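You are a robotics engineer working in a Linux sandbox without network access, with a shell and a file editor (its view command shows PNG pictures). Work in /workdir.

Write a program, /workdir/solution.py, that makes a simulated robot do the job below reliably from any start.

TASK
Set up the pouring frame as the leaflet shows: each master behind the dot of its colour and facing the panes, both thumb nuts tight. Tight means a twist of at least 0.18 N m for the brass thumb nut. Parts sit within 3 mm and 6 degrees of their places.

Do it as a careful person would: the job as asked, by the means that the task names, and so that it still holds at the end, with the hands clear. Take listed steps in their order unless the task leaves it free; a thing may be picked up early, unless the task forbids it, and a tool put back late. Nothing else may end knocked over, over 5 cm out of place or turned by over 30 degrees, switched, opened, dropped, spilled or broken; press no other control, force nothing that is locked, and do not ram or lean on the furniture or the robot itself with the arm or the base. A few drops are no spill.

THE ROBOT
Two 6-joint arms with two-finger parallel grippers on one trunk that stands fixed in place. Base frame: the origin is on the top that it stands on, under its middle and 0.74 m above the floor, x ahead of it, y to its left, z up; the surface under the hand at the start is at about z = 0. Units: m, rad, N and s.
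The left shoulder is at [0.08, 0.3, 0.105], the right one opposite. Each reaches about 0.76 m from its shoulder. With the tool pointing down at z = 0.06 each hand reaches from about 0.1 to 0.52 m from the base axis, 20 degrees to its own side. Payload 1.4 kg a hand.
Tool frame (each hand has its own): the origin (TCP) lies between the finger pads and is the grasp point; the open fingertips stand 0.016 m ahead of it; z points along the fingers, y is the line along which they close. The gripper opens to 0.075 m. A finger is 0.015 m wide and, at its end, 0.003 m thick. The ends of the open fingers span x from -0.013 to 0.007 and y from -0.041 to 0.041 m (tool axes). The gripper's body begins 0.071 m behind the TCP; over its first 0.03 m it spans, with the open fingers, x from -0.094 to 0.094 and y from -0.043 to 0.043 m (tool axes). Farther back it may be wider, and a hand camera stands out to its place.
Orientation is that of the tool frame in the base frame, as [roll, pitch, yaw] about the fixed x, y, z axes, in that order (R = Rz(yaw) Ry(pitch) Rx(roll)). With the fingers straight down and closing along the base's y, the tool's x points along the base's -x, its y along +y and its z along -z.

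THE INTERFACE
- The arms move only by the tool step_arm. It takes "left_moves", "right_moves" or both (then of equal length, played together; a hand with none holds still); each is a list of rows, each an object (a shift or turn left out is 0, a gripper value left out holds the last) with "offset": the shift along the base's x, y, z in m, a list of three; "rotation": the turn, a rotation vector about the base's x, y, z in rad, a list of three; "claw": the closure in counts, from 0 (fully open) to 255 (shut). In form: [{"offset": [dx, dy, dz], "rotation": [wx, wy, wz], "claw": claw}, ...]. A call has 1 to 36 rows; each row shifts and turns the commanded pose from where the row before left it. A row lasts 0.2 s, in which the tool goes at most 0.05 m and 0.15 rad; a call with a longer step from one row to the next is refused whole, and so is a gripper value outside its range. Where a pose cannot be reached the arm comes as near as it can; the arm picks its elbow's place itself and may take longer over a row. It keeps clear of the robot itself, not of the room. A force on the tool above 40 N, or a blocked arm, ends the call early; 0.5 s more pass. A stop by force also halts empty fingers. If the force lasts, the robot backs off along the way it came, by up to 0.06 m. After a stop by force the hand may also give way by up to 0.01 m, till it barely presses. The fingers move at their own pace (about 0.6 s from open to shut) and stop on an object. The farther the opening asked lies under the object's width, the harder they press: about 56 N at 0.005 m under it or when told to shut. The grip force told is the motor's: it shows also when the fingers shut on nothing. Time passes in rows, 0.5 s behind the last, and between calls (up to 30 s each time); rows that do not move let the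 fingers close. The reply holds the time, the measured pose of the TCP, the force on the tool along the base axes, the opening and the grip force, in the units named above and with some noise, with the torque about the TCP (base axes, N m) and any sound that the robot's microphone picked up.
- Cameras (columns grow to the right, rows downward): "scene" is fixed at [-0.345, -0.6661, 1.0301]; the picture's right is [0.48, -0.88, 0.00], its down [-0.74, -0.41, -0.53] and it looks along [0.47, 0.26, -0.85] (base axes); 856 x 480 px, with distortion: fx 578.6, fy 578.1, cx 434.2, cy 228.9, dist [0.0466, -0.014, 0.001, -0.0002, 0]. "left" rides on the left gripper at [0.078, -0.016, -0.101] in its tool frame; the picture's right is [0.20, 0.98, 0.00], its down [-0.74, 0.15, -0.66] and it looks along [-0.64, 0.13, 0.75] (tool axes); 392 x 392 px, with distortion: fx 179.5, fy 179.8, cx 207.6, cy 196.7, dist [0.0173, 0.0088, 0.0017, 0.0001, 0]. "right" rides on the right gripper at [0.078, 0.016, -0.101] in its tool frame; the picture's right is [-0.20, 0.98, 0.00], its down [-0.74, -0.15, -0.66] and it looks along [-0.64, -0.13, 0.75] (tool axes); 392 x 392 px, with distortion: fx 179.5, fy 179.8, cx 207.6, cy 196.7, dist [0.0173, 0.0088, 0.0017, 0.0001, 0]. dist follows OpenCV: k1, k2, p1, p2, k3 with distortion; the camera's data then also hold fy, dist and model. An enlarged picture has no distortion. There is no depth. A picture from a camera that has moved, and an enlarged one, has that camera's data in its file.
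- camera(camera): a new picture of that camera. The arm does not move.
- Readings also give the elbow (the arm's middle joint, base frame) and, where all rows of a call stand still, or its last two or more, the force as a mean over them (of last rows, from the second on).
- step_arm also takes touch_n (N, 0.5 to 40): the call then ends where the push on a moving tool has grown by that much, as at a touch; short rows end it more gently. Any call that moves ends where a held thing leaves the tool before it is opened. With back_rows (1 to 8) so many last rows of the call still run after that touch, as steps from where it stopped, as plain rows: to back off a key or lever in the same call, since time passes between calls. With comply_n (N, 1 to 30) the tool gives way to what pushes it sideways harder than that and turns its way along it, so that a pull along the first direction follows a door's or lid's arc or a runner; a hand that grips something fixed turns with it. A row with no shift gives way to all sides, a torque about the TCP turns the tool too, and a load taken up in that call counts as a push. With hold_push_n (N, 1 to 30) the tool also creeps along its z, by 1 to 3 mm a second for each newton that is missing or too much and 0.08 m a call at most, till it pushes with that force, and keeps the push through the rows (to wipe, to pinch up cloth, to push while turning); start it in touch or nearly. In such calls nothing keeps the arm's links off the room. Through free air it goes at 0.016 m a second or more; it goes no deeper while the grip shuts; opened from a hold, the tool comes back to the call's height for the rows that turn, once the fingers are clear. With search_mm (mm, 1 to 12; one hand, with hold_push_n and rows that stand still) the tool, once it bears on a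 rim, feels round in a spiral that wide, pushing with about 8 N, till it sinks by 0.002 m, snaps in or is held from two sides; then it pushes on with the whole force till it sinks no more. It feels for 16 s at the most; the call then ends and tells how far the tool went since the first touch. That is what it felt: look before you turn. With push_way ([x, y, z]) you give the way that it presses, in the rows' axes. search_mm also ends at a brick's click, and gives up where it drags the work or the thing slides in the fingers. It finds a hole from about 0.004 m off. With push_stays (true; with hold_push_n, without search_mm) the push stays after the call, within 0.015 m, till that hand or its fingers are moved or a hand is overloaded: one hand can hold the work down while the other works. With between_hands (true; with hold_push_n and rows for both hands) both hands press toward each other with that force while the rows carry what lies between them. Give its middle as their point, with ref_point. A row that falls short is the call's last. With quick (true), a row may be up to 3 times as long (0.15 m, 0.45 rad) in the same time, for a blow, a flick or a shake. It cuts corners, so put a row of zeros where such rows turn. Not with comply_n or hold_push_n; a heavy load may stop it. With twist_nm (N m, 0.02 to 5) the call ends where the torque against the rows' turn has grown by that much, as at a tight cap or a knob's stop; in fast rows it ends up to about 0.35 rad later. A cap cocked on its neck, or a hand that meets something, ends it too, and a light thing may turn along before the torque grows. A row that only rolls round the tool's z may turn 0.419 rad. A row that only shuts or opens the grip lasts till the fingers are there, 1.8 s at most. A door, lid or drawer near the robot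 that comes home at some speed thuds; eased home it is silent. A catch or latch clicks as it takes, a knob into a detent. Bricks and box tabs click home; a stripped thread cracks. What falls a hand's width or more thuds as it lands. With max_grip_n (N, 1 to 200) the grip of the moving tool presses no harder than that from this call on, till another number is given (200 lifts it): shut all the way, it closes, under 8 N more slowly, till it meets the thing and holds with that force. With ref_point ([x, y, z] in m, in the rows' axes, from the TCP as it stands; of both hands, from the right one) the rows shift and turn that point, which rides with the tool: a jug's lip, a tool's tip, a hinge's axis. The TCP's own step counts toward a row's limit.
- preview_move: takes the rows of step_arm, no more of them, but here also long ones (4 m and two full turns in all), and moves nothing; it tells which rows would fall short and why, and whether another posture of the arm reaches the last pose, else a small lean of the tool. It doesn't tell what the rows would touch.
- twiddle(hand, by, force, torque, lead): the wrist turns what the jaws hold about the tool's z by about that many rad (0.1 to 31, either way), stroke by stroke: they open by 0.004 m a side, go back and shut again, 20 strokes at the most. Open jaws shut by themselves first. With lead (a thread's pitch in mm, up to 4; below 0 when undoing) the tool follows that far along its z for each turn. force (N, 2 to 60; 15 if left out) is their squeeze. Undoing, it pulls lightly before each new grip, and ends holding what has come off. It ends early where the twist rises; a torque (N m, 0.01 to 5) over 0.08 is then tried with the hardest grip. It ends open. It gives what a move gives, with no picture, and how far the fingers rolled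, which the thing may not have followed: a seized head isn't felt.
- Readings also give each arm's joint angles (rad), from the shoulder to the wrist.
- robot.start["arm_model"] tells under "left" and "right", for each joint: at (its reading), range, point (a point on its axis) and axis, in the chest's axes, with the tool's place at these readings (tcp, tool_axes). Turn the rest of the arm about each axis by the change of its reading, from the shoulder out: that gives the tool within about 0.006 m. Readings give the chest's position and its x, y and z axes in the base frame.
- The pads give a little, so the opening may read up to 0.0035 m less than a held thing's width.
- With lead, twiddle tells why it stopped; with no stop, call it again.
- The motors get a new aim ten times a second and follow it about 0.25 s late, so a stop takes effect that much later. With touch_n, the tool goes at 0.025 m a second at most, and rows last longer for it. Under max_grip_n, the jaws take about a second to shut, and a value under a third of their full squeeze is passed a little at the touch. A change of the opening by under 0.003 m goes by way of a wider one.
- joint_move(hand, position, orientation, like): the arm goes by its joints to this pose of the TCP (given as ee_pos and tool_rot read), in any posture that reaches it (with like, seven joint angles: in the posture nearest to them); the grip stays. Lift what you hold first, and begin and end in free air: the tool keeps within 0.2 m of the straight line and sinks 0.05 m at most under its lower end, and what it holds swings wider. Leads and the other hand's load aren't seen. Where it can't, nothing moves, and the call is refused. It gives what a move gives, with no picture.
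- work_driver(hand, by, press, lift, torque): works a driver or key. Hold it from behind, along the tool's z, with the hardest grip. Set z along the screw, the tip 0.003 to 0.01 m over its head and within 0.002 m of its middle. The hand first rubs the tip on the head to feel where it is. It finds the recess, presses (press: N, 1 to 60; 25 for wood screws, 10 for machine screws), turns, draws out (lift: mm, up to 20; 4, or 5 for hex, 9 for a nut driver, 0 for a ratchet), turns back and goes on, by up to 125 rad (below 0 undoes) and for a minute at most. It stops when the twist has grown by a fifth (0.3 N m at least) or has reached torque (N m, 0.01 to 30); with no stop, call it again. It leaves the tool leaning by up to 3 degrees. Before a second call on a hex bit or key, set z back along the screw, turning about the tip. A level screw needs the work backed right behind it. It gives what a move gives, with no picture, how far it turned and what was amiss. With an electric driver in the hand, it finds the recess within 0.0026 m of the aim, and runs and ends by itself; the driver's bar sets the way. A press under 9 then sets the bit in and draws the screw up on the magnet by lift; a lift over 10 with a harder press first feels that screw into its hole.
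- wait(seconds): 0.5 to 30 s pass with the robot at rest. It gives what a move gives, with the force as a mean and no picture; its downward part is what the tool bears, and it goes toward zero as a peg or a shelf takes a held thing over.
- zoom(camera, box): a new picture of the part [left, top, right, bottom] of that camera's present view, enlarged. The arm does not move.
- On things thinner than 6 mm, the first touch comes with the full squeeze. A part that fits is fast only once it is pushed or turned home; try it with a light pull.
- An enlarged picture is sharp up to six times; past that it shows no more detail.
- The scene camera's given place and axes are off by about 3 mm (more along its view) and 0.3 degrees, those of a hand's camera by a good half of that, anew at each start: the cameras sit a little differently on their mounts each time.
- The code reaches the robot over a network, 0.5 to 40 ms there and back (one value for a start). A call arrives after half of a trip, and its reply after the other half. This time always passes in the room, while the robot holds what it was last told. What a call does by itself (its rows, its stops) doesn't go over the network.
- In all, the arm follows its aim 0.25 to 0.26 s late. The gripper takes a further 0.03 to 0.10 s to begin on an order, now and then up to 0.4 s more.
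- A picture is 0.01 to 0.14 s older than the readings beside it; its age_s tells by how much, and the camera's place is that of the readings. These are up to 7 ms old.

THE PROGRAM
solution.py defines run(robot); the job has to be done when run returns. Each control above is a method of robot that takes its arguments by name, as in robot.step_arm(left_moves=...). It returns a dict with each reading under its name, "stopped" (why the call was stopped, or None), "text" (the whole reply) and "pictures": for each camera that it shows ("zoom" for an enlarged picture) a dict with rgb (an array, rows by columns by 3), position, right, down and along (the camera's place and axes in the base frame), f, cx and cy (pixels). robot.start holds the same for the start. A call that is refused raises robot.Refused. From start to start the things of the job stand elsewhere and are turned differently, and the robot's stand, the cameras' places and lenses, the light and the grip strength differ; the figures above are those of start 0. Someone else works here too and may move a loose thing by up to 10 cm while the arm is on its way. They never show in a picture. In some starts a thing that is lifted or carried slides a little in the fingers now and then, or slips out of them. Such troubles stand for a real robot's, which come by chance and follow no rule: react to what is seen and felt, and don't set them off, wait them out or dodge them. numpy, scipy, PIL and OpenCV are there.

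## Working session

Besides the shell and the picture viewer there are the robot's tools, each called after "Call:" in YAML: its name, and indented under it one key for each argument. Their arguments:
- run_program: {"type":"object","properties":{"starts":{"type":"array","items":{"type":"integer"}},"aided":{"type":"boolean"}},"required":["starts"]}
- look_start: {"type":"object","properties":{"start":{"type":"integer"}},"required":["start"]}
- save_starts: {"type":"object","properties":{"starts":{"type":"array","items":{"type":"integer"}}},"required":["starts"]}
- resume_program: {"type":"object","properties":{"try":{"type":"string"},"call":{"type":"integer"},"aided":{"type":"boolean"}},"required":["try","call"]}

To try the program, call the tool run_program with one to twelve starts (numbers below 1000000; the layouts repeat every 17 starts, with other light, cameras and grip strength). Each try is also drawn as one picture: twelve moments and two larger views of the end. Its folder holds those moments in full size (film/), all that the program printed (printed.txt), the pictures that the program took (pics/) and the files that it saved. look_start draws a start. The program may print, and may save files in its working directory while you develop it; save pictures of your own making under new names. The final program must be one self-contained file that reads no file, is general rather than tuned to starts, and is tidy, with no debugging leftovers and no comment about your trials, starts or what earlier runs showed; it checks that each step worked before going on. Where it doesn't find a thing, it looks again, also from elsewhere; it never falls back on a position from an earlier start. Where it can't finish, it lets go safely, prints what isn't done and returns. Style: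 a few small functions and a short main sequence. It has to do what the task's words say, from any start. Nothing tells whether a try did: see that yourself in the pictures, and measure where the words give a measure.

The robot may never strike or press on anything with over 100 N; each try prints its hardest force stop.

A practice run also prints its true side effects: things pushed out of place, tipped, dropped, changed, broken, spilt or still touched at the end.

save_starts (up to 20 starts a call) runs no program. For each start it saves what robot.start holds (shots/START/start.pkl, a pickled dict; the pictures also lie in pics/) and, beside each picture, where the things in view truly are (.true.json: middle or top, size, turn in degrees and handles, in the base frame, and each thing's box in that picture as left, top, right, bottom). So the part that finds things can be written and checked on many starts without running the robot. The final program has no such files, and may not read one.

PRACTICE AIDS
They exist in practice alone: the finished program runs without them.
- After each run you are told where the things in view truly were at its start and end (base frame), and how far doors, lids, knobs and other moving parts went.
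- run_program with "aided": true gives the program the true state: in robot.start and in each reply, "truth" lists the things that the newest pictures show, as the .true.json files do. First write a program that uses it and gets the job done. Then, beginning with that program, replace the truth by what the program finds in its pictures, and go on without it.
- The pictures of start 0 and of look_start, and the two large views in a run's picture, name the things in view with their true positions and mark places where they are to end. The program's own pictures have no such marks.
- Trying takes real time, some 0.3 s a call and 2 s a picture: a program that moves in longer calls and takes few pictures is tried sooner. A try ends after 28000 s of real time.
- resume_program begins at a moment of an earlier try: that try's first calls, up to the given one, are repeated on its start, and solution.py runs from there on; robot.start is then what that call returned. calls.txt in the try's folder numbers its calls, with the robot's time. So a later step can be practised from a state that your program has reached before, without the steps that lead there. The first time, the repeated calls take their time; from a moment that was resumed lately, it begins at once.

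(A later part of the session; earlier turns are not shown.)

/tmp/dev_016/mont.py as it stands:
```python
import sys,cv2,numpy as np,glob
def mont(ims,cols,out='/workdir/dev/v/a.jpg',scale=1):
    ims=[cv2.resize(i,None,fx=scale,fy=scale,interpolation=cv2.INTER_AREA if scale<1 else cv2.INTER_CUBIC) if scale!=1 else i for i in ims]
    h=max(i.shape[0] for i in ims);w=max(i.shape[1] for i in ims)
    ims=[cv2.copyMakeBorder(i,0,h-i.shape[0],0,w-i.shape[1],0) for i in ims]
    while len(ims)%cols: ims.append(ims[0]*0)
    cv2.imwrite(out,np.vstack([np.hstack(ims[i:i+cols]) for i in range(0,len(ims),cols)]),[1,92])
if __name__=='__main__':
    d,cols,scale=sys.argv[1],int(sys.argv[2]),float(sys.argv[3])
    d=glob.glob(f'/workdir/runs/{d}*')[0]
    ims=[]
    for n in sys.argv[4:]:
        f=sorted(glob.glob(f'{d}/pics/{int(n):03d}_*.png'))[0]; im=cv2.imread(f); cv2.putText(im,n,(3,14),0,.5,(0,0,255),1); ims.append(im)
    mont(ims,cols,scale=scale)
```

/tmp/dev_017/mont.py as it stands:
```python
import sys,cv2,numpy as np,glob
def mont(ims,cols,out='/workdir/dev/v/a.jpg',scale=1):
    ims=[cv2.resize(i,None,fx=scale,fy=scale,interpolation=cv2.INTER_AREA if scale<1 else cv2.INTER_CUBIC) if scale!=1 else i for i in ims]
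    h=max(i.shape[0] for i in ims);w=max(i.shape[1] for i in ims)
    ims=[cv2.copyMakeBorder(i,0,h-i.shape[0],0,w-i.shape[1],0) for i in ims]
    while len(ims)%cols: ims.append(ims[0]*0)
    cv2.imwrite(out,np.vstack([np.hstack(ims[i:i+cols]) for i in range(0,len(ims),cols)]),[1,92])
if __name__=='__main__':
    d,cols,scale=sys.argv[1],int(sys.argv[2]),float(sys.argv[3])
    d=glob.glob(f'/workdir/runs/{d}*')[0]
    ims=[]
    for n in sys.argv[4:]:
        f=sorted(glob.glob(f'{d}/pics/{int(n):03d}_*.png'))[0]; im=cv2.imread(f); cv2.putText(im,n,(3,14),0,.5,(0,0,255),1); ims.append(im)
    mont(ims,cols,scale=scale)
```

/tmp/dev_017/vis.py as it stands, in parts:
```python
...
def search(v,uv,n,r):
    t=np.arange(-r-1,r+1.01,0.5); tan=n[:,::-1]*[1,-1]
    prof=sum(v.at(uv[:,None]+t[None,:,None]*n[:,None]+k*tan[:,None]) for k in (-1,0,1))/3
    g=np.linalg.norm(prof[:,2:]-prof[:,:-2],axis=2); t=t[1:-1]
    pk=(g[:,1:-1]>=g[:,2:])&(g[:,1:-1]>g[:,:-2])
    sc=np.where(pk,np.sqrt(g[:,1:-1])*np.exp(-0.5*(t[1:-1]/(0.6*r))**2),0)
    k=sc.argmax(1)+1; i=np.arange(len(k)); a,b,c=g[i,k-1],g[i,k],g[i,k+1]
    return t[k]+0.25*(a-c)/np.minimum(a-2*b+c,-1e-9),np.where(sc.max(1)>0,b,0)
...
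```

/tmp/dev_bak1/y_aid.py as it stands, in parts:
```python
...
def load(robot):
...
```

```bash
cd /workdir && cat dev/i_find.py; cat dev/build.py dev/z_util.py dev/y_aid.py dev/y_drop.py
```

```text
# ---------------------------------------------------------------- finding things

CELL = 3 * MM
GROUND = np.mgrid[-0.03:0.64:CELL, -0.88:0.58:CELL, 0:1].transpose(1, 2, 3, 0)[:, :, 0]
MIDDLE = np.array([0.24, 0.0, 0.0])
SURVEY = [np.array([x, y, 0]) for y in (-0.02, -0.3, -0.58, 0.24, 0.48) for x in (0.42, 0.17)]
TABLE_TINT, WOOD, BLUE, GREY = (0, 0, -0.2), (0.32, -0.16, 0.15), (-0.46, 0.62, -0.7), (0.14, 0.15, -0.25)
SLAB_TINTS = {"frame": GREY, "plate": BLUE, "master board": WOOD, "divider board": WOOD, "pane board": WOOD}
DOT_TINTS = {"silver": (0.16, 0.11, 0.5), "gold": (0.33, -0.6, 0.15), "copper": (0.63, -0.32, 0), "teal": (-0.65, 0.07, 0)}
MASTER_TINTS = {"silver": (0.17, 0.03, 0), "gold": (0.36, -0.93, 0), "copper": (0.74, -0.57, 0), "teal": (-0.6, 0.03, 0)}


def tints(rgb):
    """Red and blue against green, and lightness, as logarithms."""
    red, green, blue = np.moveaxis(np.log(rgb.astype(np.float32) + 8), -1, 0)
    return np.stack([red - green, blue - green, (red + green + blue) / 3], -1)


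def table_tints(view, eye):
    """The picture's tints, with the green table's as zero."""
    tint = tints(view.rgb)
    uv = view.pixels(act(inv(eye), GROUND))
    seen = view.read(tint, uv)[view.inside(uv)]
    green = seen[(seen[:, 0] < -0.03) & (seen[:, 0] + seen[:, 1] < -0.17) & (seen[:, 2] > 4.2)]
    return tint - (np.median(green, 0) if len(green) > 500 else np.float32([-0.13, -0.13, 5]))


def from_above(view, eye, tint, colours, z):
    """A map of where the colours show at that height."""
    uv = view.pixels(act(inv(eye), GROUND + UP * z))
    alike = np.max([np.exp(-0.5 * (((tint - colour) / (0.12, 0.12, 0.6)) ** 2).sum(-1)) for colour in colours], 0)
    return view.read(np.minimum(2 * alike, 1).astype(np.float32), uv) * view.inside(uv)


def slab_guesses(view, eye, tint, thing):
    """Places where a rectangle of the thing's size and colour shows; for the frame, with its row of dots."""
    half = thing.shape.solids[0].points.max(0)
    slab = from_above(view, eye, tint, [SLAB_TINTS[thing.name]], half[2])
    dots = from_above(view, eye, tint, [DOT_TINTS[name] for name in ("gold", "copper", "teal")], half[2])
    table = from_above(view, eye, tint, [TABLE_TINT], 0)
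    patch, yaws, scores = np.mgrid[-48:49, -48:49].transpose(1, 2, 0) * CELL, np.arange(-90, 90, 4) * DEG, []
    for yaw in yaws:
        local = np.abs(patch @ turn(UP * yaw)[:2, :2])
        beyond = (local - half[:2]).max(-1)
        inner, rim = beyond < 0, (beyond > 3 * MM) & (beyond < 15 * MM)
        scores.append(cv2.filter2D(slab, -1, inner / inner.sum() - rim / rim.sum(), borderType=cv2.BORDER_CONSTANT))
        scores[-1] *= cv2.filter2D(table, -1, rim / rim.sum()) > 0.55
        if thing.name == "frame":
            spots = np.hypot(local[..., 0] + DOTS * MM, np.abs(local[..., 1] - 50 * MM) - 25 * MM) < 5 * MM
            scores[-1] *= np.minimum(cv2.filter2D(dots, -1, 8 * spots / spots.sum()), 1.5)
    best = np.max(scores, 0)
    peaks = np.argwhere((best == cv2.dilate(best, np.ones((21, 21)))) & (best > 0.25))
    return [flat(*GROUND[i, j, :2], yaws[np.argmax([s[i, j] for s in scores])])
            for i, j in sorted(peaks, key=lambda ij: -best[tuple(ij)])[:3]]


def shows_colour_of(name, tint):
    """Which pixels have about the colour of that part."""
    red, blue, light = np.moveaxis(tint, -1, 0)
    if name in ("silver", "divider"):
        return (red > 0.07) & (blue > -0.05) & (blue < 0.35) & (light > -0.8)
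    if name == "teal":
        return (red < -0.3) & (blue < 0.3)
    if name == "copper":
        return (red > 0.5) & (blue < -0.3)
    return (blue < -0.4) & (red > 0.05) & (red < -0.9 * blue)


def part_guesses(room, view, eye, tint, part):
    """Places where a small patch of the part's colour shows on the table or the plate; for a lost part, on any slab."""
    patches = cv2.dilate(shows_colour_of(part.name, tint).astype(np.uint8), np.ones((3, 3)))
    _, _, stats, centres = cv2.connectedComponentsWithStats(patches)
    green, guesses = from_above(view, eye, tint, [TABLE_TINT], 0) > 0.9, []
    taken = [act(t.pose, t.shape.middle) - eye[:3, 3] for t in room.others() if t.sure and t.name not in (*SLAB_TINTS, "pane")]
    for ray, area in zip(view.rays(centres[1:]) @ eye[:3, :3].T, stats[1:, 4]):
        depth = (8 * MM - eye[2, 3]) / min(ray[2], -0.01)
        spot = eye[:3, 3] + ray * depth
        if not 8 * MM < np.sqrt(area) * depth / view.f < 55 * MM or any(norm(np.cross(t, unit(ray))) < 12 * MM for t in taken):
            continue
        if part.near is None and any(t.name != "plate" for t in room.slabs_under(spot, 5 * MM)):
            continue
        if room.slabs_under(spot, 30 * MM) or green[norm(GROUND - spot, axis=2) < 40 * MM].sum() * CELL ** 2 > 0.0029:
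            guesses += [flat(*(spot + ray * floor / ray[2])[:2], 0, floor) for floor in room.floors(spot)]
    return guesses if part.near is None else sorted(guesses, key=lambda guess: norm(guess[:3, 3] - part.near))[:12]


def is_on_table(room, T):
    """Whether that place lies within the outline of the large green patches seen so far."""
    green = cv2.morphologyEx((room.green > 0).astype(np.uint8), cv2.MORPH_OPEN, np.ones((7, 7)))
    patches = cv2.findContours(green, cv2.RETR_EXTERNAL, cv2.CHAIN_APPROX_SIMPLE)[0]
    large = [patch for patch in patches if cv2.contourArea(patch) * CELL ** 2 > 0.025]
    i, j = (T[:2, 3] - GROUND[0, 0, :2]) / CELL
    return bool(large) and cv2.pointPolygonTest(cv2.convexHull(np.vstack(large)), (j, i), False) > 0


def credit(view, eye, thing, T):
    """How far to believe a match: less where much of the thing is out of sight, or where a part lacks its colour."""
    C, bare = inv(eye) @ T, copy.copy(view)
    uv, bare.screens = view.pixels(act(C, thing.shape.skin)), []
    seen = view.inside(uv).mean() * len(view.samples(thing.shape, C)[0]) / (len(bare.samples(thing.shape, C)[0]) + 1)
    coloured = shows_colour_of(thing.name, view.read(table_tints(view, eye), uv[None])).mean()
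    return min(1, 1.5 * seen, 1 if thing.name in SLAB_TINTS else 2.5 * coloured)


def stances(thing, guess):
    """The ways in which a thing may lie at a guessed place, each as a list of poses turned about the vertical."""
    spot = guess[:3, 3]
    if thing.name in SLAB_TINTS:
        return [swung(guess, spot, UP, half + np.array([0, -2.5, 2.5, -5, 5])) for half in (0, 180)]
    return [swung(thing.shape.resting(*spot, tilt), spot, UP, range(0, 360, 12) if tilt else [0]) for tilt in thing.kind.rests]


def recognise(room, camera, guess, things):
    """Enlarges a guessed place, tries each thing there, upright first, and takes note of the best match."""
    ways = sorted([(thing, starts) for thing in things for starts in stances(thing, guess)], key=lambda way: len(way[1]))
    view, tries = camera.view(np.vstack([act(T, thing.shape.points) for thing, starts in ways for T in starts]), 15 * MM), []
    for thing, starts in ways if view else ():
        upright = tilt_of(starts[0]) < 20 * DEG
        if upright or max((met for met, _, _ in tries), default=0) < SURE:
            doubt = lying_doubt(thing.shape, starts[0], 4, 8) + seen_from(camera.pose, starts[0], camera.doubt) / 2
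            shape, screens = thing.shape.joined(room.riders(thing)), room.screens(thing, starts[0])
            T, _, met = match(camera, shape, starts, doubt, np.clip(shape.length / 3, 9 * MM, 15 * MM), screens, [view])
            tries.append((met * credit(view, camera.eye, thing, T), thing.name, level(T, guess[2, 3]) if upright else T))
    if tries:
        take_note(room, *max(tries, key=lambda attempt: attempt[0]))


def take_note(room, met, name, T):
    """Keeps a match where it betters what is known; two boards can't be in one place."""
    rivals = [t for t in room.named(name) if t.holder is None]
    close = [t for t in room.others() if norm((t.pose - T)[:2, 3]) < (55 if name in BOARDS else 15) * MM]
    thing = min([t for t in rivals if t in close] or rivals, key=lambda t: t.met)
    clashes = [t for t in close if t is not thing and t.holder is None and (t.name in BOARDS) == (name in BOARDS) and t.name != "plate"]
    if met > max(thing.met, LIKELY, *(t.met for t in clashes)):
        for other in clashes:
            other.lose()
        thing.put(T)
        thing.met = met


def scan(room, camera, wanted):
    """Searches one wide picture for the wanted things that are not yet sure."""
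    view, eye = camera.view(), camera.eye
    tint = table_tints(view, eye)
    room.green += (from_above(view, eye, tint, [TABLE_TINT], 0) > 0.9) - from_above(view, eye, tint, [WOOD], 0).round()
    for thing in [t for t in wanted if t.name in SLAB_TINTS and not t.sure]:
        for guess in slab_guesses(view, eye, tint, thing):
            taken = any(t.met > 0.9 and t.name != "plate" for t in room.slabs_under(guess[:3, 3], 5 * MM))
            if not taken and (thing is room.frame or is_on_table(room, guess)):
                recognise(room, camera, guess, [thing])
    parts = list({t.name: t for t in wanted if t.name not in SLAB_TINTS and not t.sure}.values())
    for guess in part_guesses(room, view, eye, tint, parts[0]) if parts else ():
        if not all(t.sure for t in wanted) and is_on_table(room, guess):
            recognise(room, camera, guess, parts)


def lookouts(room, arm, point, ways=(-UP,)):
    """Joint angles, well clear of everything, at which the hand camera looks at the point in one of the ways; the best first."""
    bearing = np.arctan2(*(point - BASES[arm.name])[1::-1])
    q = np.random.default_rng(0).uniform([bearing - 1, -0.9, 0.6, 0.4, -1, -1.8], [bearing + 1, 1.0, 2.2, 1.35, 1, 1.8], (20000, 6))
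    T = arm.truth.tool(q)
    eye = T @ arm.mount
    seen, ray = act(inv(eye), point[None])[:, 0], point - eye[:, :3, 3]
    far = norm(ray, axis=1)
    cost = 4 * (1 - seen @ unit((0, -0.3, 1)) / far) + 3 * (1 - np.inner(ray, ways).max(1) / far) + 20 * (far - 0.36) ** 2
    order = [k for k in cost.argsort() if T[k, 2, 3] > 0.17 and leeway(q[k]) > 0.15][:500]
    gaps, behind = room.gaps(arm, q[order], FULLY_OPEN)
    return q[order][(gaps.min(1) > 0.03) & (behind < -0.02)]


def find(room, wanted):
    """Looks for things from one place after another, first near where they were lost, till all are sure."""
    near = wanted[0].near
    spots = SURVEY if near is None else sorted(SURVEY + [near], key=lambda spot: norm(spot - near))
    for rank, spot in itertools.product((0, 25), spots):
        if all(t.met >= (LIKELY if rank else SURE) for t in wanted):
            break
        arm = room.nearest_arm(spot)
        for q in lookouts(room, arm, spot)[rank:rank + 1]:
            travel(room, arm, q)
            scan(room, arm, wanted)
        if rank:
            scan(room, room.scene, wanted)


def is_seen_from_above(room, arm, part):
    """Looks from up to three sides whether a part is where it should be."""
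    for q in lookouts(room, arm, part.pose[:3, 3])[:60:20]:
        travel(room, arm, q)
        if is_seen(room, arm, part, 5 * MM):
            return True
    return False


def watch_load(room, arm, thing):
    """Measures with the other hand how a pane held over the thing has slid: the holding hand sees it only edge-on."""
    sight(room, arm, thing)
    part, other, hand = arm.load, room.other_arm(arm), inv(thing.pose) @ arm.pose
    ways = [unit(side * part.pose[:3, 0] - 0.5 * UP) for side in (1, -1)]
    for q in lookouts(room, other, act(part.pose, PANE.middle) - 0.04 * UP, ways)[:3]:
        move(room, other, q)
        if is_sighted(room, other, thing):
            pinch, guess = thing.pose @ hand @ PINCH, thing.pose @ hand @ part.anchor
            doubt = seen_from(pinch, guess, spread((0.7, 4, 0.4), (4, 0.8, 4)))
            swings = swung(guess, pinch[:3, 3], pinch[:3, 1], sorted(range(-12, 13, 2), key=abs))
            T, _, met = match(other, PANE, swings, doubt, 12 * MM, room.screens(part) + arm.screens())
            if met > LIKELY:
                part.put(in_plane(pinch, guess, T) @ part.anchor, arm)
                break
    park(room, [other])


def is_in_a_haunt(room, part):
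    """Looks whether a lost part has stayed in, or slid into, a place on its board or on the frame."""
    while part.haunts:
        place = part.haunts.pop()
        if place.holder:
            part.put(place.seat, place.holder)
            if is_seen_from_above(room, room.nearest_arm(part.pose[:3, 3]), part):
                return True
            part.put(None)
    return False


def look_again(room):
    """Finds anew the frame and the boards that are in doubt, and the parts that are lost."""
    for thing in room.things:
        if thing.holder is None and thing.met < LIKELY:
            if not isinstance(thing, Part) or not is_in_a_haunt(room, thing) and thing.kind.rests:
                find(room, [thing])


def calibrate(room, arm):
    """Sights the frame in several postures, as unlike as can be."""
    frame, taken = room.frame, [lookouts(room, arm, room.frame.anchor[:3, 3])[0]]
    while len(arm.truth.sightings) < 6 and len(taken) < 12:
        travel(room, arm, taken[-1])
        if not arm.truth.sightings:
            anchor, frame.met = frame.anchor, 0.0
            scan(room, arm, [frame])
            if frame.met:
                arm.truth.learn(arm.q, anchor @ inv(frame.pose) @ arm.pose, spread(4, 25))
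            frame.put(anchor)
        is_sighted(room, arm, frame)
        choices = lookouts(room, arm, frame.anchor[:3, 3])[:80]
        taken.append(choices[norm((choices[:, None] - taken) * (2, 2, 2, 2, 1.5, 0.7), axis=2).min(1).argmax()])
    frame.met = 1.0


def recentre(room):
    """Corrects the frame's place so that, measured from it, the arms stand where they are known to."""
    left, right = (arm.truth.stand[:3, 3] for arm in room.arms)
    change = shift(BASES["left"][0]) @ inv(flat(*(left + right)[:2] / 2, np.arctan2(*(left - right)[:2] * (-1, 1))))
    room.frame.put(change @ room.frame.anchor)
    for arm in room.arms:
        arm.truth.sightings = [(q, change @ T, weight) for q, T, weight in arm.truth.sightings]
        arm.truth.refit()


def colours_on(room, thing, patches, colours):
    """Which of the four colours each of four patches on the thing has; turns the thing about where only that fits."""
    arm = room.nearest_arm(thing.pose[:3, 3])
    for q in lookouts(room, arm, thing.pose[:3, 3])[:60:10]:
        travel(room, arm, q)
        view = is_sighted(room, arm, thing) and arm.view(act(thing.pose, thing.shape.points), 30 * MM)
        for half in (np.eye(4), flat(0, 0, np.pi)) if view else ():
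            uv = view.pixels(act(inv(arm.eye) @ thing.pose @ half, patches))
            seen = np.median(view.read(table_tints(view, arm.eye), uv), 1)
            unlike = norm((seen[:, None] - list(colours.values())) * (1, 0.6, 0.1), axis=2)
            order = linear_sum_assignment(unlike)[1]
            if unlike[range(4), order].max() < 0.3:
                thing.put(thing.anchor @ half)
                return [list(colours)[k] for k in order]
    thing.mistrust()
    raise Trouble("the colours on the %s are not clear" % thing.name)


def get_bearings(room):
    """Finds the frame, and measures the arms and the fixed camera against it."""
    scan(room, room.scene, [room.frame])
    find(room, [room.frame])
    if not room.frame.known:
        raise Trouble("the frame is not found")
    for arm in room.arms[::-1]:
        calibrate(room, arm)
    recentre(room)
    T, _, met = match(room.scene, FRAME, [room.frame.anchor], spread((0.3, 0.3, 1), (10, 10, 0.5)), 25 * MM)
    if met > LIKELY:
        room.scene.wide.T = room.frame.anchor @ inv(level(T)) @ room.scene.pose


def survey(room):
    """Finds the other things, and the colours of the frame's dots and of the masters."""
    find(room, [t for t in room.things if t.holder is None])
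    for board in BOARDS:
        if not room.named(board)[0].known:
            raise Trouble("the %s is not found" % board)
    room.back = max(act(t.pose, t.shape.points)[:, 0].max() for t in room.others() if t.name in SLAB_TINTS) + 0.02
    room.dots = colours_on(room, room.frame, np.array([ring(3, DECK, DOTS, y) for y in CELLS]), DOT_TINTS)
    board, seats = room.named("master board")[0], [room.named(name)[0].seat for name in MASTERS]
    hoops = np.array([act(seat, slab(disc(10.4, 28.7), 0.7)) for seat in seats])
    for name, seat in zip(colours_on(room, board, hoops, MASTER_TINTS), seats):
        room.named(name)[0].lodge(seat, board)
import sys,glob
def src(files): return ''.join(open(f'/workdir/dev/{f}.py').read() for f in files)
ALL=[f.split('/')[-1][:-3] for f in sorted(glob.glob('/workdir/dev/[a-m]_*.py'))]
if __name__=='__main__':
    open('/workdir/solution.py','w').write(src(ALL+sys.argv[1:]))


import pickle, time, os
np.set_printoptions(precision=2, suppress=True, linewidth=200)
LOG = open('log.txt', 'w')
def log(*a): print(*a, file=LOG, flush=True)
def dm(x): return np.r_[x[:3] / DEG, x[3:] / MM]
def overlay(view, shape, C, scale=1):
    im = cv2.resize(np.ascontiguousarray(view.rgb[:, :, ::-1]), None, fx=scale, fy=scale, interpolation=cv2.INTER_CUBIC)
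    p, uv, n = view.samples(shape, C)
    if len(p):
        a, s = view.nearest_edges(uv, n, 3)
        for u, ok in zip(uv, (abs(a) < 1.2) & (s > 0.0075)):
            cv2.circle(im, tuple(((u + .5) * scale * 4 - 2).round().astype(int)), 3, (0, 255, 0) if ok else (0, 0, 255), -1, cv2.LINE_AA, 2)
    return im
def truth_pose(t, turn_=90):
    return flat(t['centre'][0], t['centre'][1], np.radians(t['yaw'] + turn_), t['foot_top_z'][0])
def jpath(a, b):
    return np.linspace(a, b, int(np.abs(a - b).max() / 0.05) + 2)[1:]

import json
NAMES={'sprue former':'former','band master':'gold','signet master':'silver','stone master':'copper','heart master':'teal','aluminium divider':'divider','clear pane':'pane','top plate':'plate','thumb nut':'nut'}
NAME = lambda shape: [k for k, v in list(globals().items()) + list(MASTERS.items()) if isinstance(v, Shape) and v.lines is shape.lines][0]
DUMP = open('matches.pkl', 'wb')
_match, NPIC, LAST, ROOM = match, [0], {}, []
def match(camera, shape, guesses, doubt, reach=0.0, screens=(), views=None):
    views = views or [camera.view(act(guesses[0], shape.points), reach + 4 * MM)]
    T, info, met = _match(camera, shape, guesses, doubt, reach, screens, views)
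    name = NAME(shape)
    NPIC[0] += 1
    log('   #%d' % NPIC[0], camera.name, name, 'met %.2f' % met, dm(offset(guesses[0], T)).round(1) if len(guesses) < 9 else 'tilt %.0f' % (tilt_of(T) / DEG), 'at', (act(T, shape.middle) * 1e3).round())
    if views[0]: pickle.dump((name, cv2.imencode('.png', views[0].rgb)[1], views[0].f, views[0].centre, camera.eye, np.array(guesses), doubt, reach, [b.points for b in shape.solids], [(NAME(a), b) for a, b, _ in views[0].screens], T, met), DUMP); DUMP.flush()
    if views[0]: cv2.imwrite('m%03d.jpg' % NPIC[0], overlay(views[0], shape, inv(camera.eye) @ T))
    return T, info, met
def traced(f, show=lambda *a: '', before=None):
    def g(*a, **k):
        if before: log(before(*a))
        try: r = f(*a, **k)
        except Trouble as e:
            if not hasattr(e, 'logged'): e.logged = 1; log('!! TROUBLE', e, 'in', f.__name__, 't', LAST.get('time_s'))
            raise
        s = show(r, *a)
        if s: log(' ', f.__name__, s)
        return r
    return g
_glide, MISSES = Arm.glide, []
def glide(self, T, *a, **k):
    r = _glide(self, T, *a, **k); MISSES.append('%+.1f' % ((self.pose - T)[2, 3] * 1e3)); return r
Arm.glide, _settle = glide, Arm.settle
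def settle(self, *a): MISSES.clear(); return _settle(self, *a)
Arm.settle = traced(settle, lambda r, a, T, *_: '%s t=%.0f miss %s dz %s' % (r, a.reply['time_s'], dm(np.r_[offset(T, a.pose)[:3], (a.pose - T)[:3, 3]]).round(1), ' '.join(MISSES)))
Arm.set_jaws = traced(Arm.set_jaws, lambda r, a, w: '%.1f -> %.1f f=%.0f' % (w * 1e3, a.width * 1e3, a.reply[a.name + '_gripper_force']))
_follow = Arm.follow
def follow(self, path, pace=0.04, trust=1.0, **o):
    r = _follow(self, path, pace, trust, **o)
    if trust == 0 and self.load: log('    push', 'lag', (self.read - self.aim)[:3, 3] * 1e3, 'on frame', dm(offset(ROOM[0].frame.pose, self.load.pose))[3:])
    if 'twist_nm' in o: log('    twist', o, r, self.reply[self.name + '_torque'])
    return r
Arm.follow = follow
def truth_line(room, part):
    tr = LAST.get('truth') or []
    for t in tr:
        if 'pouring frame' == t['name']: LAST['frame'] = truth_pose(t)
    tr = [t for t in tr if any(k in t['name'] and n == part.name for k, n in NAMES.items())]
    if not tr or 'frame' not in LAST: return ''
    top = act(part.pose, part.shape.points)[:, 2]
    mine = act(inv(room.frame.pose) @ part.pose, (part.shape.points.min(0) + part.shape.points.max(0)) / 2)
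    t = min(tr, key=lambda t: norm(act(inv(LAST['frame']), t['centre']) - mine))
    return '%s true-believed %s tilt %d span %.0f/%.1f at %s' % (part.name, (act(inv(LAST['frame']), t['centre']) - mine) * 1e3, t['tilt'], np.ptp(t['foot_top_z']) * 1e3, np.ptp(top) * 1e3, (mine * 1e3).round())
locate_load = traced(locate_load, lambda r, room, arm: truth_line(room, arm.load))
watch_load = traced(watch_load, lambda r, room, arm, thing: 't %s' % LAST.get('time_s'), lambda *a: '  watch t %s' % LAST.get('time_s'))
confirm = traced(confirm, lambda r, room, arm, part: (truth_line(room, part) or part.name + ' ok') + ' mytilt %.1f' % (tilt_of(part.seat) / DEG))
pick = traced(pick, before=lambda room, arm, part, grip: '== %s %s %s lean %.0f w %.0f at %s t %s' % (part.name, part.pose[:3, 3], arm.name, np.degrees(np.arccos(-grip[0][2, 2])), grip[1] * 1e3, (act(grip[0], PINCH[:3, 3]) * 1e3).round(), LAST.get('time_s')))
put_in = traced(put_in, before=lambda room, arm, place: '  put_in %s %s' % (place.holder and place.holder.name, place.seat[:3, 3] * 1e3))
stroke = traced(stroke, lambda r, arm, nut, tools, *a: '%s n=%d lean %.0f ended %s t %s' % (arm.name, len(tools), np.degrees(np.arccos(-tools[0][2, 2])), r and round(np.degrees(r)), LAST.get('time_s')))
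height_error = traced(height_error, lambda r, room, arm, part: '%.1f %s' % (r * 1e3, truth_line(room, part)))
fit_one, tighten, empty_hands, move = traced(fit_one), traced(tighten, before=lambda *a: '== tighten'), traced(empty_hands), traced(move)
def save(room, tag):
    st = dict(things=[(t.name, t.met, None if t.holder is None else (t.holder.name), t.seat, t.anchor) for t in room.things], back=room.back, dots=room.dots,
              arms=[(a.truth.sightings, a.truth.x, a.mount, a.aim) for a in room.arms])
    pickle.dump(st, open(f'state_{tag}.pkl', 'wb'))
def found(room):
    for t in room.things:
        if not t.holder: log('  found', t.name, '%.2f' % t.met, None if t.seat is None else ((act(t.pose, t.shape.middle) * 1e3).round(), round(tilt_of(t.pose) / DEG)))
    return 't %s' % LAST.get('time_s')
survey = traced(survey, lambda r, room: (save(room, 'survey'), log('DOTS', room.dots), found(room))[2])
look_again = traced(look_again, lambda r, room: found(room))
class Watch:
    def __init__(s, r): s.r, s.start, s.Refused = r, r.start, r.Refused
    def __getattr__(s, n):
        def f(**k):
            r = getattr(s.r, n)(**k)
            LAST.update({k: r[k] for k in ('time_s', 'truth') if r.get(k)})
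            for t in r.get('truth') or []:
                if t['tilt'] > 12 and not any(a.load for a in ROOM[0].arms) and LAST.get(t['name']) != t['centre']:
                    LAST[t['name']] = t['centre']; log('  TRUTH', t['name'], t['centre'], t['tilt'], t['yaw'])
            if r.get('stopped'): log('  STOP', r['stopped'])
            odd = {k: v for k, v in r.items() if n == 'step_arm' and not k.startswith(('left_', 'right_', 'chest')) and 'joints allow' not in k and k not in ('text', 'pictures', 'truth', 'time_s', 'stopped')}
            if odd: log('  NOTE', str(odd)[:200])
            return r
        return f
_run, _Room = run, Room.__init__
def _init(self, robot): _Room(self, robot); ROOM.append(self)
Room.__init__ = _init
def run(robot):
    _run(Watch(robot)); save(ROOM[0], 'end'); log('END', LAST.get('time_s'))

PLANS=[([-0.2445, -0.6994, 0.983], {'former': 1, 'silver': 1, 'divider': 1, 'nut': 1}), ([0.0497, 0.509, 0.9439], {'former': 2, 'gold': 1, 'copper': 1, 'plate': 1}), ([-0.1949, -0.4938, 0.6844], {'former': 1, 'teal': 1, 'divider': 2, 'nut': 1}), ([-0.0673, 0.5116, 0.8382], {'silver': 1, 'gold': 1, 'copper': 1, 'teal': 1}), ([0.0887, -0.0331, 1.0751], {'former': 3, 'divider': 1, 'undo': 1})]
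PLAN, CARRIES, RNG = {}, {}, np.random.default_rng(int(time.time()))
_put_in, _fit, _run2, _tighten = put_in, fit, run, tighten
def put_in(room, arm, place):
    part = arm.load
    CARRIES[part.name] = CARRIES.get(part.name, 0) + 1
    if PLAN.get(part.name) == CARRIES[part.name]:
        turned = best_turn(room, arm, part, place.pose, part.kind.turns, inv(part.seat), place.sink + 0.008, arm.width + LET_GO)
        path, pace = room.route(arm, room.clear_above(arm, place.pose @ turned @ inv(part.seat), place.sink + 0.02, arm.width))
        k = max(2, int(len(path) * RNG.uniform(0.1, 0.9)))
        arm.follow(path[:k], pace[:k])
        log('!! DEV DROP', part.name, (part.pose[:3, 3] * 1e3).round())
        arm.robot.step_arm(**{arm.name + '_moves': [{'claw': 0}]})
        arm.set_jaws(0)
    return _put_in(room, arm, place)
def fit(room, name, seats):
    if not PLAN: return _fit(room, name, seats)
    if name == 'pane' and 'undo' not in PLAN: return
    global ATTEMPTS
    ATTEMPTS = 3
    try: _fit(room, name, seats)
    except Trouble as e:
        log('!! GAVE UP', name, e)
        for t in room.named(name):
            if t.holder is None: t.met = 0.7
        empty_hands(room)
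def tighten(room, nut):
    if PLAN and 'undo' not in PLAN: return
    _tighten(room, nut)
    if PLAN:
        arm, tools = widest_stroke(room, nut)
        for twist in (0.18, 0.24, 0.3, 0.4):
            arm.settle(shift(z=20 * MM) @ nut.pose @ tools[-1]); sight(room, arm, room.frame)
            r = stroke(arm, nut, tools[::-1][:4], 0.006, twist); log('!! UNDO', twist, r and r / DEG)
            if r is None: break
        let_go(arm, arm.width)
def run(robot):
    for key, plan in PLANS:
        if norm(np.array(key) - robot.start['pictures']['scene']['position']) < 2e-4: PLAN.update(plan)
    log('PLAN', PLAN)
    _run2(robot)
```

```bash
cd /workdir; cat dev/lg.py dev/mm.py dev/ed.py dev/lint.py dev/t2.py dev/x_body.py; ls runs | tail -30
```

```text
import sys,re
run,pat,before,after=sys.argv[1],sys.argv[2],int(sys.argv[3]),int(sys.argv[4]); nth=int(sys.argv[5]) if len(sys.argv)>5 else 0
L=[re.sub(r'\[ ','[',re.sub(r'\s+',' ',l)).replace(' ]',']').strip() for l in open(f'/workdir/runs/{run}/log.txt') if 'set_jaws' not in l or 'f=0' not in l]
L=[re.sub(r' dz .*','',l) if 'settle True' in l else l for l in L]
k=[i for i,l in enumerate(L) if re.search(pat,l)][nth]
print('\n'.join(l[:150] for l in L[max(0,k-before):k+after+1]))
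import sys,cv2,glob
from mont import mont
ims=[]
for n in sys.argv[3:]:
    if '_' in n: d=glob.glob(f'/workdir/runs/{n}')[0]; continue
    im=cv2.imread(f'{d}/m{int(n):03d}.jpg'); im=cv2.resize(im,None,fx=392/im.shape[0],fy=392/im.shape[0]); c=(im.shape[1]-392)//2; im=im[:,c:c+392].copy(); cv2.putText(im,d.split('start')[1]+':'+n,(3,14),0,.5,(0,0,255),1); ims.append(im)
mont(ims,int(sys.argv[1]),scale=float(sys.argv[2]))
def sub(f,a,b):
    f='/workdir/dev/'+f+'.py'; s=open(f).read(); assert s.count(a)==1,(f,s.count(a),a); open(f,'w').write(s.replace(a,b))
import ast,sys,builtins,symtable,re
src=open(sys.argv[1] if len(sys.argv)>1 else '/workdir/solution.py').read()
top=symtable.symtable(src,'s','exec'); G={s.get_name() for s in top.get_symbols() if s.is_assigned() or s.is_imported() or s.is_namespace()}|set(dir(builtins))
def walk(t):
    for s in t.get_symbols():
        if s.is_global() and s.is_referenced() and s.get_name() not in G: print('undefined',s.get_name(),'in',t.get_name())
    for c in t.get_children(): walk(c)
walk(top)
for n in sorted(G-set(dir(builtins))):
    if len(re.findall(r'\b%s\b'%n,src))<2 and n!='run': print('unused',n)
print(len(src.split('\n')),'lines; longest',max(map(len,src.split('\n'))))
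from lib import *
import re
o=pickle.load(open('runs/020_start34/body.pkl','rb'))
room=Room(type('R',(),dict(start=pickle.load(open('shots/0/start.pkl','rb')))))
for t in room.things: t.put(None)
for a in room.arms: a.truth.adopt(-a.truth.USUAL/a.truth.SIZES)
names=['table','p0','p1','p2','baseL','baseR','o1','o2','o3','own']; rows=[]; nb=0
for name,path,text in o:
    arm=room.arms[1]; g=room.gaps(arm,path,.03)[0]; m=re.search(r'fall short: row (\d+)',text)
    if m and 'body' in text:
        k=int(m.group(1))-1; nb+=1
        rows.append((g[k,1:].min(),'%d %s %s'%(k,path[k],[(names[j+1],round(g[k,j+1]*1e3)) for j in g[k,1:].argsort()[:2]])))
print(len(o),nb,np.percentile([r[0]*1e3 for r in rows],[10,30,50,70,90]))
for r in sorted(rows)[-14:]: print(r[1])

def run(robot):
    room=Room(robot); rng=np.random.default_rng(1); out=[]
    for arm in room.arms: wake(arm)
    for arm in room.arms[1:]:
        home=RAISED+np.array([-0.3,0,0,0,0,0])
        arm.follow(np.linspace(arm.q,home,40)[1:]); arm.set_jaws(.03); n=0
        while n<500:
            r,b=rng.uniform(.09,.18),rng.uniform(-1.9,1.7); a=rng.uniform(-35,35)*DEG
            T=flat(r*np.cos(b),r*np.sin(b),rng.uniform(-np.pi,np.pi),0)@pose(turn([0,np.pi+a,0]))
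            hs=np.r_[.15,np.arange(.12,0,-.01)]
            q=inverse(shift(z=hs)@T)
            if leeway(q).min()<.05: continue
            g=room.gaps(arm,q,.03)[0][:,1:].min(1)
            if not(g[0]>.005 and -.005<g.min()): continue
            path=np.vstack([np.linspace(arm.q,q[0],9)[1:],q[1:]])
            P=[arm.read,*forward(path)[0]]
            rows=[{"offset": (B - A)[:3, 3].tolist(), "rotation": turn_vector(B[:3, :3] @ A[:3, :3].T).tolist()} for A,B in zip(P,P[1:])]
            try: r=robot.preview_move(**{arm.name+'_moves':rows})
            except robot.Refused as e: print(e); continue
            out.append((arm.name,path,r['text'])); n+=1
        arm.follow(np.linspace(arm.q,PARKED[arm.name],40)[1:])
    pickle.dump(out,open('body.pkl','wb'))
015_start6
015_start9
016_start19
016_start20
016_start24
016_start27
016_start30
016_start31
016_start32
016_start33
017_start11
017_start2
017_start34
017_start35
017_start37
017_start41
017_start47
017_start48
017_start5
017_start50
017_start8
017_start9
018_start0
019_start34
019_start37
019_start47
019_start48
019_start50
019_start53
020_start34
```

```bash
cd /workdir && cat dev/lib.py dev/fake.py dev/t3.py dev/t4.py
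```

```text
import sys,os,pickle; sys.path.insert(0,'/workdir/dev')
from build import src,ALL
from mont import mont
os.chdir('/tmp'); exec(src(ALL+['z_util'])); os.chdir('/workdir')
def mkview(rgb,f,c,T): return View(dict(rgb=rgb,f=f,cx=c[0],cy=c[1],right=T[:3,0],down=T[:3,1],along=T[:3,2],position=T[:3,3]))
def stream(path):
    with open(path,'rb') as f:
        n=0
        while True:
            try: r=pickle.load(f)
            except EOFError: return
            n+=1
            name,png,ff,c,eye,guess,doubt,reach,turns,screens,T,met=r
            yield dict(n=n,name=name,png=png,f=ff,c=c,eye=eye,guess=guess,doubt=doubt,reach=reach,turns=turns,screens=screens,T=T,met=met)
def sview(r):
    v=mkview(cv2.imdecode(r['png'],1),r['f'],r['c'],r['eye']); v.screens=[((globals().get(a) or MASTERS[a]),b,MM) for a,b in r['screens']]; return v
def room_from(run,tag='survey',robot=None):
    st=pickle.load(open(f'/workdir/runs/{run}/state_{tag}.pkl','rb'))
    start=pickle.load(open('/workdir/shots/%d/start.pkl'%(int(run.split('start')[1])%17),'rb'))
    robot=robot(start) if robot else type('R',(),dict(start=start))
    room=Room(robot); room.back,room.dots=st['back'],st['dots']
    for t,(n,met,h,seat,anchor) in zip(room.things,st['things']):
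        t.met,t.seat,t.anchor=met,seat,anchor; t.holder=None if h is None else [x for x in room.things+room.arms if x.name==h][0]
    for t in room.things:
        if t.holder and 'board' in t.holder.name: t.home=Place(t.holder,t.anchor,.011)
    for a,(si,x,m,aim) in zip(room.arms,st['arms']): a.truth.sightings,a.mount=si,m; a.truth.adopt(x)
    return room
import glob,json
def wides(run):
    for p in sorted(glob.glob(f'runs/{run}/pics/*_zoom.json')):
        j=json.load(open(p))
        if j['f']<215 or j['f']<640 and j['position'][2]>.9:
            j['rgb']=cv2.imread(p[:-4]+'png')[:,:,::-1].copy(); yield p,View(j)
class Cam:
    def __init__(s,r): s.eye=r['eye']
    def screens(s): return []
def rematch(r,shape,guesses,doubt,reach):
    v=sview(r); scr=[(a,r['eye']@b) for a,b,_ in v.screens]
    return match(Cam(r),shape,guesses,doubt,reach,scr,[v])
def crop(r,sh,T,size=.024,px=300):
    v=sview(r); C=inv(r['eye'])@T; c=v.pixels(act(C,sh.middle)); h=v.f*size/norm(act(C,sh.middle)); k=int(np.ceil(px/2/h))
    return [cv2.resize(cv2.getRectSubPix(im,(int(2*h*k),)*2,tuple(c*k)),(px,px)) for im in (cv2.resize(v.rgb[:,:,::-1].copy(),None,fx=k,fy=k,interpolation=cv2.INTER_CUBIC),overlay(v,sh,C,k))]
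# offline check of planning only: perfect robot, no pictures.  args: starts (>=100: jittered variants of start%17... ) or run names
exec(open('/workdir/dev/lib.py').read())
import json,time,glob,builtins
NAMES={'sprue former':'former','band master':'gold','signet master':'silver','stone master':'copper','heart master':'teal','aluminium divider':'divider','clear pane':'pane','top plate':'plate','thumb nut':'nut'}
class Fake:
    class Refused(Exception): pass
    def __init__(s,start): s.start=start; s.r={k:v for k,v in start.items() if k!='pictures'}; s.r['stopped']=None; s.rows=0; s.hold=.026
    def step_arm(s,**k):
        for h in BASES:
            for row in k.get(h+'_moves',[]):
                s.rows+=1
                assert norm(row.get('offset',0))<=.05 and norm(row.get('rotation',0))<=.15, row
                s.r[h+'_ee_pos']=np.array(s.r[h+'_ee_pos'])+row.get('offset',0)
                s.r[h+'_tool_rot']=(Rotation.from_rotvec(row.get('rotation',[0,0,0]))*Rotation.from_euler('xyz',s.r[h+'_tool_rot'])).as_euler('xyz')
                if 'claw' in row: s.r[h+'_gripper_width']=max(.075*(1-row['claw']/255),s.hold if row['claw']==255 else 0)
        return dict(s.r)
def sight(*a): return True
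is_seen=locate=locate_load=look_again=confirm=sight
def lower(arm,goal,e): arm.glide(goal@inv(arm.load.seat)); return True
def stroke(arm,nut,tools,*a): OUT.append('%s%dx%d'%(arm.name[0].upper(),np.degrees(np.arccos(-tools[0][2,2])),len(tools))); return .1
def height_error(*a): return 0
_so=stop_overs
def stop_overs(room,part):
    OUT.append('RELAY')
    if part.home: return _so(room,part)
    r=part.shape.points.max()+.02
    spots=[p for p in GROUND[::8,::8].reshape(-1,3) if norm(p)>.06+r and all((np.abs(act(inv(t.pose),p))[:2]>t.shape.points.max(0)[:2]+r).any() for t in room.others())]
    return [Place(None,flat(*p[:2],0 if part.kind.round else yaw_of(room.frame.pose)),0.) for p in sorted(spots,key=lambda p:norm(p-MIDDLE))[:120]]
_route=Room.route; OUT=[]
def route(self,arm,goal):
    names=['table','p0','p1','p2','baseL','baseR','other']+[t.name for t in self.others(arm.load) for _ in t.shape.boxes]+['own']
    try: path,pace=_route(self,arm,goal)
    except Trouble:
        g=self.gaps(arm,np.array([arm.q,goal]),arm.width,arm.load)[0]; OUT.append('FAIL%s%s'%([names[k] for k in g.argmin(1)],g.min(1)*1e3)); raise
    g,b=self.gaps(arm,path,arm.width,arm.load); i,k=np.unravel_index(g.argmin(),g.shape)
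    if g.min()<.004: OUT.append('[%s %.0f @%d/%d]'%(names[k],g.min()*1e3,i,len(path)))
    if b.max()>.03: OUT.append('[back %.0f]'%(b.max()*1e3))
    return path,pace
Room.route=route
_pick=pick
def pick(room,arm,part,grip):
    arm.robot.hold=grip[1]; OUT.append('%s:%s%d'%(part.name[:2],arm.name[0].upper(),np.degrees(np.arccos(-grip[0][2,2])))+('!' if grip[2]>3.9 else '')); _pick(room,arm,part,grip); arm.robot.hold0=grip[1]
def world(s):
    rng=np.random.default_rng(s); jit=s>=17; s%=17
    robot=Fake(pickle.load(open(f'shots/{s}/start.pkl','rb'))); room=Room(robot); tr={}
    for p in room.things: p.put(None)
    for c in ('scene','left','right'):
        for t in json.load(open(f'shots/{s}/pics/000_{c}.true.json'))['things']: tr[(t['name'],*t['centre'])]=t
    W=flat(*rng.normal(0,.012,2)*jit,rng.normal(0,.02)*jit)
    for t in tr.values():
        if 'pouring frame'==t['name']: room.frame.put(W@truth_pose(t))
        for k,n in NAMES.items():
            if k in t['name'] and not t['tilt']: [p for p in room.named(n) if p.seat is None][0].put(W@truth_pose(t,0 if n=='divider' else 90))
    for b,ps,x in (('master board',[room.named(n)[0] for n in MASTERS],-.0242),('divider board',room.named('divider'),0),('pane board',room.named('pane'),0)):
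        ok=[p for p in ps if p.seat is not None]
        if len(ok)<len(ps): ps[2].put(ok[0].pose@inv(ok[1].pose)@ok[0].pose if len(ok)==2 and ok[0].pose[0,3]>ok[1].pose[0,3] else ok[1].pose@inv(ok[0].pose)@ok[1].pose)
        B=room.named(b)[0]; B.put(flat(*np.mean([p.pose[:2,3] for p in ps],0),yaw_of(ps[0].pose))@shift(x))
        for p in ps: p.lodge(inv(B.pose)@p.pose,B)
    if room.named('plate')[0].seat is None: room.named('plate')[0].put(room.frame.pose@shift(.12))
    for p in room.things:
        while p.seat is None:
            q=np.array([rng.uniform(.1,.45),room.frame.pose[1,3]-rng.uniform(.2,.5),0])
            if norm(q-BASES['right'])>.14 and norm(q)>.11 and all((np.abs(act(inv(t.pose),q))[:2]>t.shape.points.max(0)[:2]+.035).any() for t in room.others()): p.put(flat(*q[:2]))
        p.met=1
    room.back=max(act(t.pose,t.shape.points)[:,0].max() for t in room.others() if t.name in SLAB_TINTS)+.02; room.dots=['silver','gold','copper','teal']
    for a in room.arms:
        if jit: a.truth.adopt(rng.normal(0,.7,len(a.truth.SIZES))*np.r_[np.ones(12),.1,.1,.3,np.ones(6)])
    return robot,room
if __name__=='__main__':
  for s in sys.argv[1:]:
    if '_' in s: room=room_from(s,robot=Fake); robot=room.scene.robot
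    else: robot,room=world(int(s))
    for a in room.arms: a.follow(jpath(a.q,PARKED[a.name]))
    t0=time.time(); OUT.clear()
    def persist(room,step,*a): return step(room,*a)
    for task,step,*args in leaflet(room):
        try: (persist if task.startswith('tight') else step)(room,*args)
        except Trouble as e:
            OUT.append('XXX(%s)'%e)
            for a in room.arms:
                if a.load: a.load.lose(); a.load=None
                a.follow(jpath(a.q,PARKED[a.name]))
            if 'nut' in task: break
    print(s,*[o for i,o in enumerate(OUT) if o!=OUT[i-1] or ':' in o],'%.0fs'%(time.time()-t0),flush=True)
exec(open('/workdir/dev/fake.py').read().split("if __name__")[0])
def watch_load(room,arm,thing):
    part,other=arm.load,room.other_arm(arm); p=act(part.pose,PANE.middle)-.04*UP
    qs=lookouts(room,other,p,[unit(side * part.pose[:3, 0] - 0.5 * UP) for side in (1, -1)]); s=''
    for q in qs[:2]:
        E=other.truth.tool(q)@other.mount; r=p-E[:3,3]; d=part.pose[:3,:3].T@unit(r)
        s+=' (az%.0f el%.0f d%.0f c%.0f)'%(np.degrees(np.arctan2(abs(d[1]),abs(d[0]))),-np.degrees(np.arcsin(d[2])),norm(r)*100,np.degrees(np.arccos(unit(r)@E[:3,2])))
    OUT.append('n%d y%.0f%s'%(len(qs),(part.seat[:3,:3].T@-part.seat[:3,3])[1]*1e3,s))
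    if len(qs): move(room,other,qs[0])
    park(room,[other])
for s in map(int,sys.argv[1:]):
    robot,room=world(s); OUT.clear()
    for a in room.arms: a.follow(jpath(a.q,PARKED[a.name]))
    for p,y in zip(room.named('divider'),WALLS): p.put(flat(0,y*MM,np.pi/2,6*MM),room.frame)
    def persist(room,step,*a): return step(room,*a)
    try: fit(room,'pane',[shift(x * MM, 0, DECK * MM) for x in GROOVES])
    except Trouble as e: OUT.append('XXX %s'%e)
    print(s,(room.frame.pose[:2,3]*1e3).round(),*OUT,flush=True)
from lib import *
import time
for s in (37,47,50,53):
    for r in stream(f'runs/019_start{s}/matches.pkl'):
        if r['name']=='PANE' and len(r['guess'])==13:
            G=r['guess']; f=lambda T,m:'%.2f[%4.1f %4.1f %4.1f]'%(m,*dm(offset(G[0]@shift(*PANE.middle),T@shift(*PANE.middle)))[[0,4,5]])
            v=sview(r); scr=[(a,r['eye']@b) for a,b,_ in v.screens]; t=time.time()
            A=[match(Cam(r),PANE,[g],r['doubt'],0,scr,[v]) for g in G]; t1=time.time()-t
            B=[match(Cam(r),PANE,[g],r['doubt'],.008,scr,[v]) for g in G]; t2=time.time()-t-t1
            a=sorted(A,key=lambda x:-x[2]); b=sorted(B,key=lambda x:-x[2])
            print(s,r['n'],'was',f(r['T'],r['met']),'plain',f(A[0][0],A[0][2]),'best',f(a[0][0],a[0][2]),'slid',f(b[0][0],b[0][2]),'%.1f %.1f'%(t1,t2))
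```

```bash
cd /workdir && grep -h "NOTE" runs/019_start48/log.txt runs/019_start34/log.txt | cut -c1-220 | sort | uniq -c | sort -rn | head -8; cat > dev/t5.py <<'E'
from lib import *
import re
o=pickle.load(open('runs/020_start34/body.pkl','rb'))+pickle.load(open('runs/018_start0/body.pkl','rb'))
ok,bad=[],[]
for name,path,text in o:
    m=re.search(r'fall short: row (\d+)',text)
    k=int(m.group(1))-1 if m else len(path)
    sg=1 if name=='right' else -1
    if name!='right': continue
    ok+=list(path[:k])
    if m and 'body' in text: bad.append(path[k])
ok,bad=np.array(ok),np.array(bad); print(len(ok),len(bad)); print(o[3][2][:600]); print([t for n,p,t in o if 'body' in t][0][:900])
pickle.dump((ok,bad),open('/tmp/okbad.pkl','wb'))
import matplotlib; matplotlib.use('Agg'); import matplotlib.pyplot as P
f,ax=P.subplots(2,3,figsize=(15,9))
for a,(i,j) in zip(ax.ravel(),[(0,5),(0,2),(2,5),(2,3),(0,4),(4,5)]):
    a.plot(ok[:,i],ok[:,j],'.',ms=1,c='g'); a.plot(bad[:,i],bad[:,j],'r.'); a.set_xlabel('q%d'%i); a.set_ylabel('q%d'%j)
P.tight_layout(); P.savefig('dev/v/a.jpg',dpi=80)
E
python3 dev/t5.py
```

```text
     10   NOTE {'right hand out of reach, approached as far as the arm can': "row 1 (row 1: the arm would meet the robot's body; short by 0.01 m and 0.0 rad)"}
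      9   NOTE {'right hand out of reach, approached as far as the arm can': "row 1 (row 1: the arm would meet the robot's body; short by 0.012 m and 0.017 rad)"}
      8   NOTE {'right hand out of reach, approached as far as the arm can': "row 1 (row 1: the arm would meet the robot's body; short by 0.009 m and 0.0 rad)"}
      5   NOTE {'right hand out of reach, approached as far as the arm can': "row 1 (row 1: the arm would meet the robot's body; short by 0.006 m and 0.017 rad)"}
      5   NOTE {'right hand out of reach, approached as far as the arm can': "row 1 (row 1: the arm would meet the robot's body; short by 0.004 m and 0.0 rad)"}
      4   NOTE {'right hand out of reach, approached as far as the arm can': "row 1 (row 1: the arm would meet the robot's body; short by 0.007 m and 0.017 rad)"}
      3   NOTE {'right hand out of reach, approached as far as the arm can': "row 1 (row 1: the arm would meet the robot's body; short by 0.005 m and 0.0 rad)"}
      2   NOTE {'right hand out of reach, approached as far as the arm can': "row 2 (row 2: the arm would meet the robot's body; short by 0.009 m and 0.0 rad)"}
12369 61
every row is in reach
right hand would fall short: row 16, 17, 18, 19, 20 (row 16: the arm would meet the robot's body; short by 0.008 m and 0.0 rad; no clear posture reaches the last pose from here; it does with the tool turned by [0.506, 0.035, 0.105] rad about the base axes)Traceback (most recent call last):
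  File "/workdir/dev/t5.py", line 14, in <module>
    import matplotlib; matplotlib.use('Agg'); import matplotlib.pyplot as P
    ^^^^^^^^^^^^^^^^^
ModuleNotFoundError: No module named 'matplotlib'
```

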